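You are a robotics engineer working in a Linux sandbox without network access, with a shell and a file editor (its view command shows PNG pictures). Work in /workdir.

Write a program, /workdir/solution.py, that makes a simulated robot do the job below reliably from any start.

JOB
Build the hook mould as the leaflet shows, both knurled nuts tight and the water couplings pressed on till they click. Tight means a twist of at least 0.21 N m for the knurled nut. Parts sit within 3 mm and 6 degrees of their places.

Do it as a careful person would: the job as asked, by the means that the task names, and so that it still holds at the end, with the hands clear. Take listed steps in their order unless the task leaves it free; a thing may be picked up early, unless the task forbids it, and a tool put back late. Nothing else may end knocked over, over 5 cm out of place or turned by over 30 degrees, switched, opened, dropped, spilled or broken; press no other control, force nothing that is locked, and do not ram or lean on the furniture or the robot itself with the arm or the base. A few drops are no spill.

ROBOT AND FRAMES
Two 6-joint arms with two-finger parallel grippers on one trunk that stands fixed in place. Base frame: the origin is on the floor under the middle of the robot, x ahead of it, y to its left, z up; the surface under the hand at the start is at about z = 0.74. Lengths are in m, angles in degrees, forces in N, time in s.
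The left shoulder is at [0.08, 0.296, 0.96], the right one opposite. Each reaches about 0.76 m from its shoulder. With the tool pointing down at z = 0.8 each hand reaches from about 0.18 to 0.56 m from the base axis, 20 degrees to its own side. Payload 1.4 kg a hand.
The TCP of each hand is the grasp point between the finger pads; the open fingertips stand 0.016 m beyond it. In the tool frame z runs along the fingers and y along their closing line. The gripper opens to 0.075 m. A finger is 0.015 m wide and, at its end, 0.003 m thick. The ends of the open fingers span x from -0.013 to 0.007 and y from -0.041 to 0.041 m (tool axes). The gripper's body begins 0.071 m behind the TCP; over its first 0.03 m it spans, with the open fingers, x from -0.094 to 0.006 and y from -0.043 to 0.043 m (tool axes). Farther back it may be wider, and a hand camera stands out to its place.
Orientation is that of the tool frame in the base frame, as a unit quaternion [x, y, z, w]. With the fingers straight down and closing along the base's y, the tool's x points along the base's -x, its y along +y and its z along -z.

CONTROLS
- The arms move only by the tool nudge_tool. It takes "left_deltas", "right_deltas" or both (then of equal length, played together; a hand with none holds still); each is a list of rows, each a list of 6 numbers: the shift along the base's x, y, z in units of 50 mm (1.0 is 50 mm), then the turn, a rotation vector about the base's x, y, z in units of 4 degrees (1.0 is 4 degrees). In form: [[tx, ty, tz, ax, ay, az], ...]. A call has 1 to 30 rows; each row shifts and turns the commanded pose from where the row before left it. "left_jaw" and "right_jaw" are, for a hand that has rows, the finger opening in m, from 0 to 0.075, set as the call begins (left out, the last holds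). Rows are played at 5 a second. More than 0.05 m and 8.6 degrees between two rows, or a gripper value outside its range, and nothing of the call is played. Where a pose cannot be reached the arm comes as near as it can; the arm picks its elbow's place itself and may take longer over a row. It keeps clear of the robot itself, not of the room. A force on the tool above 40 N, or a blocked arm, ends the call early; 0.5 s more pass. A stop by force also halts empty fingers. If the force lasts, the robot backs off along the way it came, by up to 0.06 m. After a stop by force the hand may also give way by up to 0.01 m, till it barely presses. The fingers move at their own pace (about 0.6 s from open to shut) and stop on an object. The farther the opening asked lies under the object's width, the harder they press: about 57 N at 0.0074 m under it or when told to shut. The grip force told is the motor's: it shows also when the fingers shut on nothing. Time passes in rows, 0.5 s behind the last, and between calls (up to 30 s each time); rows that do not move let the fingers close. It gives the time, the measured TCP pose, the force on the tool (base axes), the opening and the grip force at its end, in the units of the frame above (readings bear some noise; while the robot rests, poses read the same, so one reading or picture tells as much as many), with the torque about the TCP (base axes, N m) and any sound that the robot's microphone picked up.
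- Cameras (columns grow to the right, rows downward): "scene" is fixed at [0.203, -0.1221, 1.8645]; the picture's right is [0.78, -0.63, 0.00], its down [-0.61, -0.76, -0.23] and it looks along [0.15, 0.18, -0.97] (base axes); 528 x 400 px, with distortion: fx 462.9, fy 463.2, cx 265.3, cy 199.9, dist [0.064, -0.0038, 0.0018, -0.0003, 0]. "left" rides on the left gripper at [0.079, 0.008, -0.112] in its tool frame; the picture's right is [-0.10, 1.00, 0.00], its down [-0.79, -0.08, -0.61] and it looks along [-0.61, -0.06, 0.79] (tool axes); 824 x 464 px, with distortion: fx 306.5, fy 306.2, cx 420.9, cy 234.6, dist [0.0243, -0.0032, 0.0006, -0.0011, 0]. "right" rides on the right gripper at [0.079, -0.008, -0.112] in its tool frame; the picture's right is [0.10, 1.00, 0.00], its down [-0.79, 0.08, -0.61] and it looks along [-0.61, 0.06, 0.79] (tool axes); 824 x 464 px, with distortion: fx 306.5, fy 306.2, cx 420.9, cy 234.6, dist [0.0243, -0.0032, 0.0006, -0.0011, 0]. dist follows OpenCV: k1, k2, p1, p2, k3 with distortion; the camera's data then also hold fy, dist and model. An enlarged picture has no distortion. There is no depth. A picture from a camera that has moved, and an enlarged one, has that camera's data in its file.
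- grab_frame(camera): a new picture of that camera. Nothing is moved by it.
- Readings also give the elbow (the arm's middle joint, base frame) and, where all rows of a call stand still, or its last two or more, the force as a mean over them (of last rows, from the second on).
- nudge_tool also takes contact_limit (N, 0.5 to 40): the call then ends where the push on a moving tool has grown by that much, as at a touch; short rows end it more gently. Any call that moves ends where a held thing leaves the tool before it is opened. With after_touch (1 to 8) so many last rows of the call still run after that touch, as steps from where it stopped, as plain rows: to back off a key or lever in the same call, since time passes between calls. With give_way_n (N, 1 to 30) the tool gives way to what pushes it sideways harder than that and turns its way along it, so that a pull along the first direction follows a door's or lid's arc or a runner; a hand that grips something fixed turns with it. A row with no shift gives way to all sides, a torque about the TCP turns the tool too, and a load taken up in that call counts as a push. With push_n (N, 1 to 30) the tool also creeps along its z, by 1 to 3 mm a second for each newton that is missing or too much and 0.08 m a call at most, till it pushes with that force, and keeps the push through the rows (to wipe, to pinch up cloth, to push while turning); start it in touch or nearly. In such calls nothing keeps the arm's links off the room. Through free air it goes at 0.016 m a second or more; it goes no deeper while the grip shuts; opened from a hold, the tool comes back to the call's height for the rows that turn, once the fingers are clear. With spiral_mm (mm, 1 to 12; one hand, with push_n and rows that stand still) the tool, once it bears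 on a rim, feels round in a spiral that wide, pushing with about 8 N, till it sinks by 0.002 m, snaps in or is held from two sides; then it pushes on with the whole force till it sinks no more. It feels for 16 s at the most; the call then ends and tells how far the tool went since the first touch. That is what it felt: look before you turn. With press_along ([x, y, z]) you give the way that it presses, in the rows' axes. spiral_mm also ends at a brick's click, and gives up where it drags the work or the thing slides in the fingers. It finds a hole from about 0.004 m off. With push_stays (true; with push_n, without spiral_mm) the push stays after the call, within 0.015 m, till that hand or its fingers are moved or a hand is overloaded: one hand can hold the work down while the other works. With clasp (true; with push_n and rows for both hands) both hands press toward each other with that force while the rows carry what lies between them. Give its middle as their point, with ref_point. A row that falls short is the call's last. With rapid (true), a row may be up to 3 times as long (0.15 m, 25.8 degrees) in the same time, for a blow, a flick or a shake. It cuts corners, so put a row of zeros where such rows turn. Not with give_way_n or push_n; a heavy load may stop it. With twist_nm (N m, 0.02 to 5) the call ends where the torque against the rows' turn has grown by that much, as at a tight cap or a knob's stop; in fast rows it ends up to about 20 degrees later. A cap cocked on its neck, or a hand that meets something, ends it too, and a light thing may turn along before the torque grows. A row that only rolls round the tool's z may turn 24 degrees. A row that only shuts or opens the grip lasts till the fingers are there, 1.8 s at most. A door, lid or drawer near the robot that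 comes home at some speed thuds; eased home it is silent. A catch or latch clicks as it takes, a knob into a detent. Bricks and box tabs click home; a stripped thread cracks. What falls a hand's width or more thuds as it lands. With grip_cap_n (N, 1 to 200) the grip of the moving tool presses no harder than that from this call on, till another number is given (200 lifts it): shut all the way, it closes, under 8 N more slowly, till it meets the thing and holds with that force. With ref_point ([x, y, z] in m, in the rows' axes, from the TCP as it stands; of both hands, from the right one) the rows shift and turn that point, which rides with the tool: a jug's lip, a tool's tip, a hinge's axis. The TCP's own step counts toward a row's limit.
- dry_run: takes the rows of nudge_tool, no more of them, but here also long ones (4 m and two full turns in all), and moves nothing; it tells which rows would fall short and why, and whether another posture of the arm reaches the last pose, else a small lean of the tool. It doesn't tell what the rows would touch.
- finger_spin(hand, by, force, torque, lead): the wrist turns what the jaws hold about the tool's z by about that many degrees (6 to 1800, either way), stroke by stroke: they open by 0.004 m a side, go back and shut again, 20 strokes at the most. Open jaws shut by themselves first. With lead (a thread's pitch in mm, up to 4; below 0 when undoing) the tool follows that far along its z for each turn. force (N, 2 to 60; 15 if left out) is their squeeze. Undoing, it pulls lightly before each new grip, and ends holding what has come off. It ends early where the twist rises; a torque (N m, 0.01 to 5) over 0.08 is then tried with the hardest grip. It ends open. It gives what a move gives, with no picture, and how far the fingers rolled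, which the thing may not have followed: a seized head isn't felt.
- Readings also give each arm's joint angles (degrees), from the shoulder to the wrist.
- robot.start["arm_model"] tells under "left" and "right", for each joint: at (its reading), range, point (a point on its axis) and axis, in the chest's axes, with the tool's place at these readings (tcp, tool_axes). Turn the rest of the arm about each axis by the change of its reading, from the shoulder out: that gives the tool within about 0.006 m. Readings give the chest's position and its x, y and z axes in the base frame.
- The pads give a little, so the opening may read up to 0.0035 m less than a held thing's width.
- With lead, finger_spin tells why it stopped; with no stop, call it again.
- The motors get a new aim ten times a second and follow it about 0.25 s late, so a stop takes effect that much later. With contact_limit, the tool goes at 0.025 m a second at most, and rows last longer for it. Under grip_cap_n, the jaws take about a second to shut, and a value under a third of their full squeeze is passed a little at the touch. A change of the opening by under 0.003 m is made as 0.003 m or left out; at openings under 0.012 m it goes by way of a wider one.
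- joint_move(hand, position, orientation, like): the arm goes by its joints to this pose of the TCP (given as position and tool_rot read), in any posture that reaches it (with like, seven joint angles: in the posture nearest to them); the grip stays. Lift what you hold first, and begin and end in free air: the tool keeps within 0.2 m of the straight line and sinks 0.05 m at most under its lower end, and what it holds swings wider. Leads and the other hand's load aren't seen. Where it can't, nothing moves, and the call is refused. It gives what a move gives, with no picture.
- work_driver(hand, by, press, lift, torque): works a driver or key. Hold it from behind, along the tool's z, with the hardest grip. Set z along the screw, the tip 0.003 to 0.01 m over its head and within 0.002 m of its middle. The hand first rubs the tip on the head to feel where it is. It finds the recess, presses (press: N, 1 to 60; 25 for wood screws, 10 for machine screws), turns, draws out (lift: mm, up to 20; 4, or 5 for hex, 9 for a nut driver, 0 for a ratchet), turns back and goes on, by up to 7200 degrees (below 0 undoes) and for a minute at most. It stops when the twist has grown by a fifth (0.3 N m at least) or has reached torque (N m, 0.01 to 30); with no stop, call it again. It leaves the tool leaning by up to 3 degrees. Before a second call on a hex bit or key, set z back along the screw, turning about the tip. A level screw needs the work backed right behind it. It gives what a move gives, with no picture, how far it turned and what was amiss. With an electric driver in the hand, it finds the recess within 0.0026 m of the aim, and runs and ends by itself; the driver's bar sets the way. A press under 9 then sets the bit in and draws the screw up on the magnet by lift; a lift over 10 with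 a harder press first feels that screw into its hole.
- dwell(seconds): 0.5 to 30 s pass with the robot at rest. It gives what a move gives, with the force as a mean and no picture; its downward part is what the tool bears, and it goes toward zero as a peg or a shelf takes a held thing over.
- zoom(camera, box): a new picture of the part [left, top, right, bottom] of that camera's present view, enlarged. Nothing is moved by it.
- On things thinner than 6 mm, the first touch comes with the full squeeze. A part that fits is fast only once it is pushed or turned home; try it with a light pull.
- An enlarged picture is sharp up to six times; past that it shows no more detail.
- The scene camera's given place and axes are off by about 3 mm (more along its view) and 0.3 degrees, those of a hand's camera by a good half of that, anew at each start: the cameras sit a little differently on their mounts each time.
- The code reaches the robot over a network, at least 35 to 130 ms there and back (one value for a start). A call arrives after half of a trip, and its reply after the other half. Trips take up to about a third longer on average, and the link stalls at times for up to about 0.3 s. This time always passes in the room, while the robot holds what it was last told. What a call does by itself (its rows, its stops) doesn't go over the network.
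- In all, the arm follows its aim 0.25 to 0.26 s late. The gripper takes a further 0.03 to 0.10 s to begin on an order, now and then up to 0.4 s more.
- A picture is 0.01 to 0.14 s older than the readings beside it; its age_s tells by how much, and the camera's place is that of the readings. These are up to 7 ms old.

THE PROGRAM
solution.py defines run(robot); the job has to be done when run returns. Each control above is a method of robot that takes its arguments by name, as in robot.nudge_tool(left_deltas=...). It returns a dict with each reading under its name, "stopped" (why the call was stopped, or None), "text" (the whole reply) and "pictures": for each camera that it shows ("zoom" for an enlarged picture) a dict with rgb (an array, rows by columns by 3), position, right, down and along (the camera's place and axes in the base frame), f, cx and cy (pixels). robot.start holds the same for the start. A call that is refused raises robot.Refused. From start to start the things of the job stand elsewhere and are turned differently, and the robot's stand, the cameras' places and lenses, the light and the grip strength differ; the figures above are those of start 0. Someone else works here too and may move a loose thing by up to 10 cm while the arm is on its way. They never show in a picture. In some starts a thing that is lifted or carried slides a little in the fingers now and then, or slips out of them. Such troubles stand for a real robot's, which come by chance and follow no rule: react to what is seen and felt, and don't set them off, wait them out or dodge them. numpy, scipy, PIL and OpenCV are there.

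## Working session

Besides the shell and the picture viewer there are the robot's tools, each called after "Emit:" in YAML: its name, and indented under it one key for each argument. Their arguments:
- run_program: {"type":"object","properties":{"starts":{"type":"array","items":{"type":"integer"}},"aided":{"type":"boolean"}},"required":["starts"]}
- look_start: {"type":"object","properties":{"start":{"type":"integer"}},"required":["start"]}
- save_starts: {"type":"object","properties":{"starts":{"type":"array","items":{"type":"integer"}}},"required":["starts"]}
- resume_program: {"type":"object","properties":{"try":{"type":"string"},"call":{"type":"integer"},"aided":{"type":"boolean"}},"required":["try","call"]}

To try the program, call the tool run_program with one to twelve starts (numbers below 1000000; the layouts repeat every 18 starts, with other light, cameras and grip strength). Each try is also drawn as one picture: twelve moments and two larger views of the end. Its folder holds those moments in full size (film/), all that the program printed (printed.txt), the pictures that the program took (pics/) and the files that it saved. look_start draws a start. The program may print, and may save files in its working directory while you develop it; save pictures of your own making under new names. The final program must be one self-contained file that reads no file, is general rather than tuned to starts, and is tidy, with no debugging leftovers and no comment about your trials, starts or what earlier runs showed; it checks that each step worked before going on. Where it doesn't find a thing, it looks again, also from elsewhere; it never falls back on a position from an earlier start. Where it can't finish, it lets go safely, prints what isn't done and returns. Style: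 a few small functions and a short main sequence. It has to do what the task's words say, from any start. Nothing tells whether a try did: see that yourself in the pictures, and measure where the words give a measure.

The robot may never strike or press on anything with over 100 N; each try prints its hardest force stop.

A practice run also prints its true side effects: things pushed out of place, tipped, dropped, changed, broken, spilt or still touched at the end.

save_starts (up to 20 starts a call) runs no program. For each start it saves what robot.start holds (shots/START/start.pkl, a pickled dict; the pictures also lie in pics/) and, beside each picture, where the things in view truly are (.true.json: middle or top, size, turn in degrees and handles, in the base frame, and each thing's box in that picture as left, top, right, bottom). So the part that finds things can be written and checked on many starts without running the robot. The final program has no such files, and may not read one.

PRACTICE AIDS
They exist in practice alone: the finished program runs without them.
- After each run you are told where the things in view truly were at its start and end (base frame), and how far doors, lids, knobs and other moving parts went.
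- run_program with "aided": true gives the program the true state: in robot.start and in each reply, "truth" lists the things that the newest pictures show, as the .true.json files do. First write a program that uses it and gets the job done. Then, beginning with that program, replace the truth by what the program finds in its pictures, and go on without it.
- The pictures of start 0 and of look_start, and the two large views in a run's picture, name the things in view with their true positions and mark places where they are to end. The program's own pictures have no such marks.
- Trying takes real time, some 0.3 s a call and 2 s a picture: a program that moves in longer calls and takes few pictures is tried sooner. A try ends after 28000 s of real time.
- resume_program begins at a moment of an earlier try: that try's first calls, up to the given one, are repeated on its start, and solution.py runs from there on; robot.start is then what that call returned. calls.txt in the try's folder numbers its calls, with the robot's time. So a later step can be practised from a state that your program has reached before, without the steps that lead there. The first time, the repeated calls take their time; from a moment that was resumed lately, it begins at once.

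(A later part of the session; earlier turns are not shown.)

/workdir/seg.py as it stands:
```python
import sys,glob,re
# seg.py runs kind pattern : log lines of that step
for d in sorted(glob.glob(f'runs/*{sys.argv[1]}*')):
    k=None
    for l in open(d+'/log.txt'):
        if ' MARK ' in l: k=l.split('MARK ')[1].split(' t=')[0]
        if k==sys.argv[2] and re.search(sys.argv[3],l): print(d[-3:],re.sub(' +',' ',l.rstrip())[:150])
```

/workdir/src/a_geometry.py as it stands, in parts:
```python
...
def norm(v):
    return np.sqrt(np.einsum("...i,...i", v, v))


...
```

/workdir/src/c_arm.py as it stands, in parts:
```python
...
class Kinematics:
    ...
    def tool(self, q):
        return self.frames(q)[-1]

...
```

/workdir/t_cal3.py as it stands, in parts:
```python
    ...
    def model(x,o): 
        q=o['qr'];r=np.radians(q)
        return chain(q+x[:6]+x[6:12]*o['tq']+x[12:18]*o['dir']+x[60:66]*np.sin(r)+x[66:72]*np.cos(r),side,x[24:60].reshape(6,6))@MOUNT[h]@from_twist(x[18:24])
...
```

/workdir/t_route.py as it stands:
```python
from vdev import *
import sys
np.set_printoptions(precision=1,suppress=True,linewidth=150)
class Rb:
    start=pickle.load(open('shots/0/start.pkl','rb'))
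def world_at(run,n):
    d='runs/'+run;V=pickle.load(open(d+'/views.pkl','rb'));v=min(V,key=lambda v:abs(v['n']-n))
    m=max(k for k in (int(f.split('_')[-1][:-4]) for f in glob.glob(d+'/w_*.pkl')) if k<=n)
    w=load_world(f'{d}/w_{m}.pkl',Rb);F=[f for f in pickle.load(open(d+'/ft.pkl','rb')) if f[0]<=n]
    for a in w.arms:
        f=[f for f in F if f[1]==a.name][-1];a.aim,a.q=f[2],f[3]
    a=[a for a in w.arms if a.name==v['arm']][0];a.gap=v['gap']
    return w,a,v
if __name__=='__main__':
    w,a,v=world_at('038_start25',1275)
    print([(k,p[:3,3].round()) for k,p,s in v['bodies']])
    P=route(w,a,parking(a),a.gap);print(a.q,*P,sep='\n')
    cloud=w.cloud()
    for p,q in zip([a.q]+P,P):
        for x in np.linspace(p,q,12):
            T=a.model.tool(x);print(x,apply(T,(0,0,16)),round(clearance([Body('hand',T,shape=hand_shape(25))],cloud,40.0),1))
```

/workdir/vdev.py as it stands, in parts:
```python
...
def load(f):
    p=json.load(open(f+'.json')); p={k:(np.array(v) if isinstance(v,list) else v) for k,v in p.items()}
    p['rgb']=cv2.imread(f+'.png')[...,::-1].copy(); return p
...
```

View /workdir/tmp/z.png

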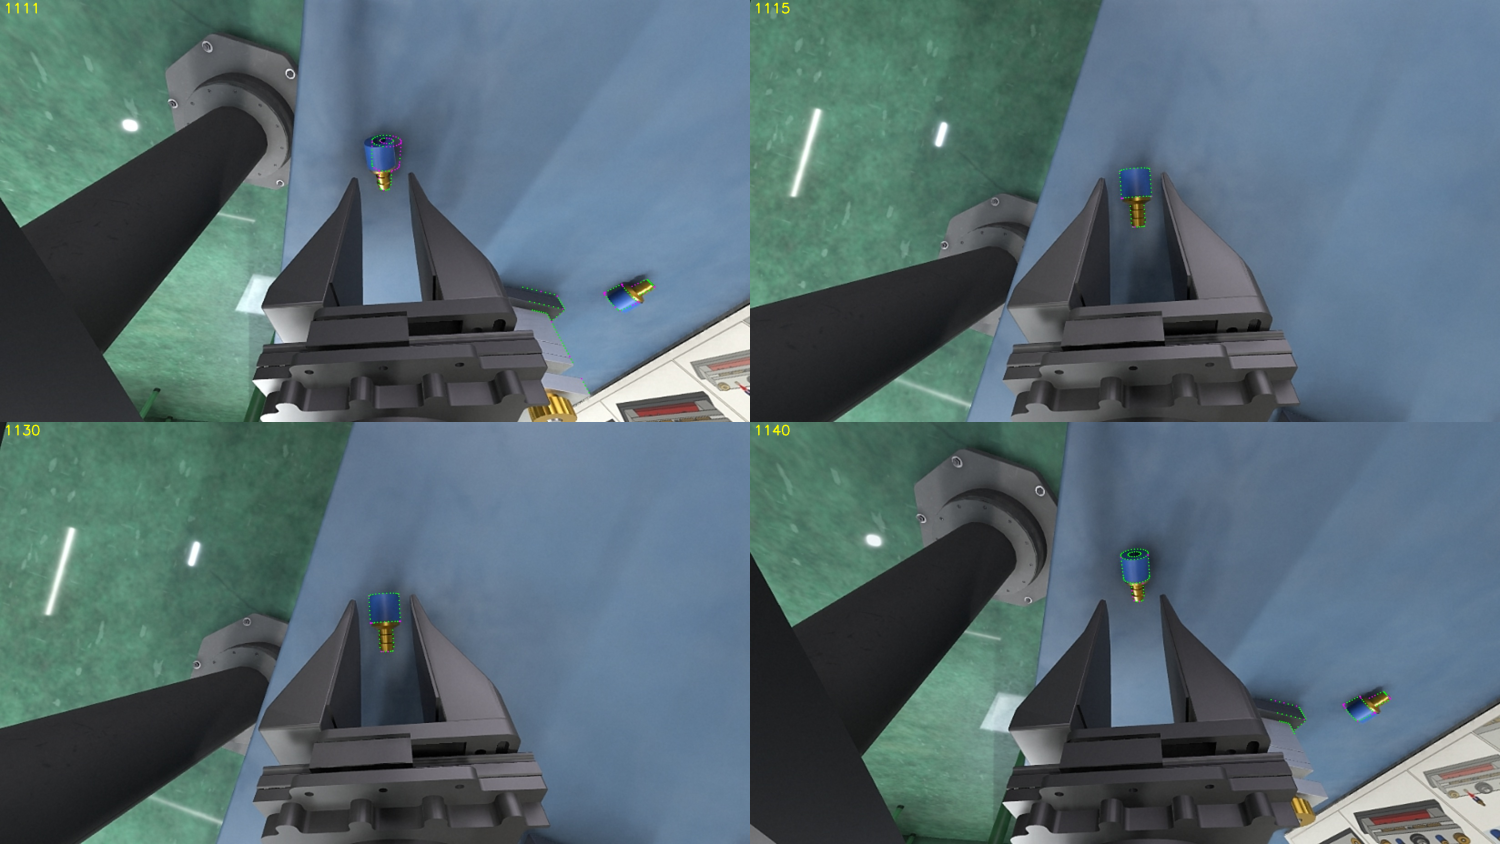

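```bash
cd /workdir && cat > t1.py <<'EOF'
from t_route import *
for run,ns in (('044_start238',(1119,1120,1121,1133,1134)),('044_start251',(1137,1138))):
    w,a,v=world_at(run,ns[-1])
    for n,name,aim,q,f,m,h in pickle.load(open(f'runs/{run}/ft.pkl','rb')):
        if n in ns:
            T=a.model.tool(q);f,m=np.array(f),np.array(m)*1000;p=np.cross(f,m)/(f@f);R=T[:3,:3]
            print(run,n,'F tool',f@R,'M',m@R,'line at',p@R,'dir',f@R/norm(f),'| pts',*[(p+f/norm(f)*t)@R for t in (-60,60)])
EOF
python t1.py; python - <<'EOF'
import cv2
im=cv2.imread('/workdir/runs/044_start238/pics/000_scene.png');print(im.shape)
EOF
python seg.py 04[14]_ coupling 'PLAN.*tilt 36 to|held up' | cut -c1-100
```

```text
044_start238 1119 F tool [ 2.9 -2.1 -3.5] M [106.   83.1  89.2] line at [  3.9 -25.   18.6] dir [ 0.6 -0.4 -0.7] | pts [-30.6   0.6  60.4] [ 38.5 -50.7 -23.1]
044_start238 1120 F tool [ 4.7 -3.2 -3.3] M [116.8 142.2  48.4] line at [  7.4 -14.3  24.1] dir [ 0.7 -0.5 -0.5] | pts [-35.4  14.8  54.4] [ 50.2 -43.4  -6.2]
044_start238 1121 F tool [ 4.2 -2.6 -3.4] M [112.2  83.   80.8] line at [  2.  -20.   17.8] dir [ 0.7 -0.4 -0.6] | pts [-39.7   6.4  52. ] [ 43.6 -46.4 -16.4]
044_start238 1133 F tool [ 3.7 -1.6 -1.2] M [101.7  29.6  60.6] line at [ -3.6 -19.2  15.3] dir [ 0.9 -0.4 -0.3] | pts [-56.4   4.   31.9] [ 49.2 -42.3  -1.2]
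044_start238 1134 F tool [ 6.1 -2.8 -2.6] M [45.3 80.  82.8] line at [ -0.5 -12.1  11.9] dir [ 0.8 -0.4 -0.4] | pts [-51.2  11.3  33.7] [ 50.3 -35.5  -9.8]
044_start251 1137 F tool [ 3.8 -1.4  0.4] M [22.7 81.6 66.6] line at [ -7.8 -14.8  20.9] dir [ 0.9 -0.3  0.1] | pts [-63.9   5.7  14.4] [ 48.2 -35.3  27.3]
044_start251 1138 F tool [ 5.4 -2.2 -2.4] M [101.8 261.   75. ] line at [ 11.3 -16.1  40.8] dir [ 0.9 -0.4 -0.4] | pts [-40.1   5.   63.4] [ 62.7 -37.3  18.2]
(400, 528, 3)
206 955 PRINT held up (-0.5 5.6 0.9 -2.4 0.0 0.0) (0.1 0.8 -0.7 0.1 0.1 -0.2) 8.04 13.41
206 989 PRINT held up (0.5 5.1 -2.7 -4.3 0.0 0.3) (-0.4 0.5 -0.5 -0.3 -0.2 0.2) 3.07 3.90
206 1002 PRINT held up (-0.4 4.4 -2.0 -4.2 -0.1 -0.0) (0.0 0.3 0.0 -0.5 0.1 0.7) 3.47 3.76
209 1000 PRINT held up (-0.1 1.0 1.8 -6.6 -0.5 -0.1) (0.1 -0.7 2.1 -1.6 0.6 -0.3) 1.40 4.60
209 1150 PRINT held up (-0.4 2.4 1.6 -5.0 -0.0 0.3) (-0.4 0.4 0.3 -0.6 0.3 -0.3) 0.86 3.01
237 1154 PLAN left coupling (303.5 180.6) cost 6.65 w 18.00 tilt 36 to (297.9 69.6) stage 90>0 tilt 
238 1081 PLAN left coupling (348.6 336.8) cost 7.30 w 18.00 tilt 36 to (354.7 376.1) stage 90>0 tilt
238 1111 PLAN left coupling (345.1 333.4) cost 6.52 w 18.00 tilt 36 to (336.4 377.7) stage 90>0 tilt
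238 1121 PRINT held up (0.7 4.1 0.1 -3.3 0.1 0.5) (0.4 -0.2 -0.0 0.3 0.2 0.4) 1.74 3.07
238 1125 PLAN left coupling (339.2 334.8) cost 8.47 w 18.00 tilt 36 to (343.4 361.4) stage 90>0 tilt
238 1134 PRINT held up (-0.5 4.5 0.6 -2.2 -0.0 0.3) (0.3 -0.3 0.0 -0.2 0.2 -0.1) 3.95 6.42
238 1162 PLAN left coupling (328.2 339.6) cost 6.51 w 18.00 tilt 36 to (309.2 374.2) stage 90>0 tilt
239 1074 PLAN left coupling (301.0 292.6) cost 6.56 w 18.00 tilt 36 to (413.2 313.5) stage 90>0 tilt
239 1153 PLAN left coupling (281.1 370.9) cost 6.52 w 18.00 tilt 36 to (393.7 327.3) stage 90>0 tilt
240 1059 PLAN left coupling (299.6 379.0) cost 6.48 w 18.00 tilt 36 to (300.7 364.8) stage 90>0 tilt
240 1074 PRINT held up (0.6 2.6 1.2 -0.2 8.4 -1.2) (-0.3 -0.5 -0.3 1.7 -0.6 -0.5) 11.98 15.80
244 1212 PLAN left coupling (338.8 88.0) cost 7.09 w 18.00 tilt 36 to (331.8 84.9) stage 90>0 tilt 5
251 1022 PLAN left coupling (289.7 251.5) cost 6.37 w 18.00 tilt 36 to (328.8 229.8) stage 90>0 tilt
251 1134 PLAN left coupling (246.6 187.9) cost 6.70 w 18.00 tilt 36 to (251.9 115.6) stage 90>0 tilt
251 1138 PRINT held up (1.0 4.6 -0.5 -5.6 0.4 -0.0) (-0.2 0.3 -0.3 0.1 -0.0 0.0) 2.67 16.22
251 1170 PLAN left coupling (250.1 183.8) cost 6.60 w 18.00 tilt 36 to (269.5 99.6) stage 90>0 tilt 
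```

```bash
cd /workdir && wc -l src/*.py && cat harness.py
```

```text
  174 src/a_geometry.py
   85 src/b_parts.py
  227 src/c_arm.py
  209 src/d_fit.py
  211 src/e_find.py
  212 src/f_world.py
  233 src/g_plan.py
  430 src/h_work.py
 1781 total
from vdev import *
import vdev
CAP=1750
class Counted:
    def __init__(s,robot): s.robot,s.n,s.start,s.Refused,s.time,s.truth=robot,0,robot.start,robot.Refused,0,[]
    def __getattr__(s,name):
        def call(**k):
            if s.n>CAP: raise SystemExit('call cap')
            r=getattr(s.robot,name)(**k);s.n+=1
            s.time=r.get('time_s',s.time)
            if r.get('truth') is not None and name=='grab_frame': s.truth=r['truth']
            if 'heard' in r['text']: log('keys',[k for k in r if not k.startswith(('left','right'))],r.get('heard'))
            if r.get('stopped') or 'short' in r['text'] or 'heard' in r['text'] or name not in('nudge_tool','grab_frame'): log('  !',name,r.get('stopped'),brief(r['text']))
            return r
        return call
def brief(t): return ' | '.join(l for l in t.split('\n') if not l.startswith(('left_','right_','chest','time_s','stop','left joints','right joints')))[:300]
def fmt(x): return f'{x:.2f}' if isinstance(x,float) else '('+' '.join(f'{v:.1f}' for v in x)+')' if isinstance(x,(tuple,np.ndarray)) else str(x)
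def log(*a): print(R.n,*map(fmt,a),file=LOG,flush=True)
def true_pose(w,b):
    T=R.truth['things'] if isinstance(R.truth,dict) else R.truth
    if not T: return ''
    base=[t for t in T if t['name']=='mould base'];B=getattr(w,'tb',None)
    if base: B=w.tb=flat(base[0]['centre'][0]*1e3,base[0]['centre'][1]*1e3,TABLE,base[0]['yaw'])
    if B is None: return ''
    G=min((w.base.pose@flat(0,0,0,a)@inv(B) for a in (0,180)),key=lambda G:abs(heading(G)))
    c=apply(b.pose,(0,0,{'cover plate':22,'ejector plate':55,'bush':30}.get(b.kind,b.shape.high[2])/2));L=[(apply(G,np.array(t['centre'])*1e3)-c,t) for t in T if NAMES.get(t['name'])==b.kind]
    if not L: return ''
    d,t=min(L,key=lambda x:norm(x[0]));return 'true'+fmt(np.r_[d,(t['yaw']+heading(G)-heading(b.pose)+90)%180-90 if TURNS[b.kind] else 0,t['tilt']-lean(b.pose)])
def seen(w,view,bodies,res,share):
    b=view.arm.held or getattr(w,'focus',None);a=view.arm
    log('  look',a.name[0],f'{share:.2f}/{sum(res.seen.values()):.0f}','hand',to_twist(inv(a.model.tool(view.q))@view.hand.pose),*([b.kind,f'{res.share[b]:.2f}/{res.seen[b]:.0f}',true_pose(w,b)] if b in bodies else []),*[f'{x.kind}:{res.share[x]:.2f}' for x in bodies if res.share[x]<0.45 and res.seen[x]>10])
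    VIEWS.append(dict(n=R.n,arm=a.name,q=view.q,gap=a.gap,mount=a.mount,hand=view.hand.pose,held=a.held and bodies.index(a.held),bodies=[(x.kind,x.pose,x.stance) for x in bodies],file=getattr(view,'file',None)))
    cv2.imwrite(f'ov/{R.n:04d}.jpg',draw(view,bodies,[view.hand],2))
def mark(w,k):
    save_world(w,f'w_{R.n}.pkl');log('MARK',k,f't={R.time:.0f} cpu={time.process_time():.0f}')
def plan(w,m):
    w.focus=m.body;H=m.body.pose@m.grasp
    log('PLAN',m.arm.name,m.body.kind,m.body.pose[:2,3],'cost',float(m.cost),'w',m.width,'tilt',round(180-lean(H)),'to',m.goal[:2,3],f'stage {lean(m.body.stance):.0f}>{lean(m.stance):.0f}' if m.stance is not None else '', 'tilt',round(180-lean(m.goal@m.grasp)))
def call(a):
    FT.append((R.n,a.name,a.aim.copy(),a.q.copy(),a.reply[a.name+'_ft_force'],a.reply[a.name+'_moment'],a.held and a.held.kind))
    if np.abs(a.aim-a.q).max()>5: log('  lag',a.aim-a.q,a.q)
FT=[];VIEWS=[]
_look=Arm.look
def look(a,*k):
    v=_look(a,*k);v.file=max(glob.glob('pics/*.png'),key=lambda f:int(os.path.basename(f).split('_')[0]));return v
Arm.look=look
def go(robot,main=None):
    global R,LOG
    R=Counted(robot);LOG=open('log.txt','w');os.makedirs('ov',exist_ok=True)
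    vdev.NOTE,vdev.SEEN,vdev.MARK,vdev.PLAN,vdev.CALL=log,seen,mark,plan,call
    vdev.print=lambda *a:(log('PRINT',*a),print(R.n,*a))
    try:
        if robot.start.get('time_s',1)>0:
            f=open('/workdir/tmp/resume.txt').read().strip()
            R.n=int(f[:-4].split('_')[-1]);log('resume',f);w=load_world('/workdir/'+f,R)
            (main or vdev.assemble)(w)
        else: vdev.run(R)
    except SystemExit: log('PRINT call cap')
    finally: log('rss',__import__('resource').getrusage(0).ru_maxrss//1024);pickle.dump(FT,open('ft.pkl','wb'));pickle.dump(VIEWS,open('views.pkl','wb'));log('END cpu',time.process_time())
```

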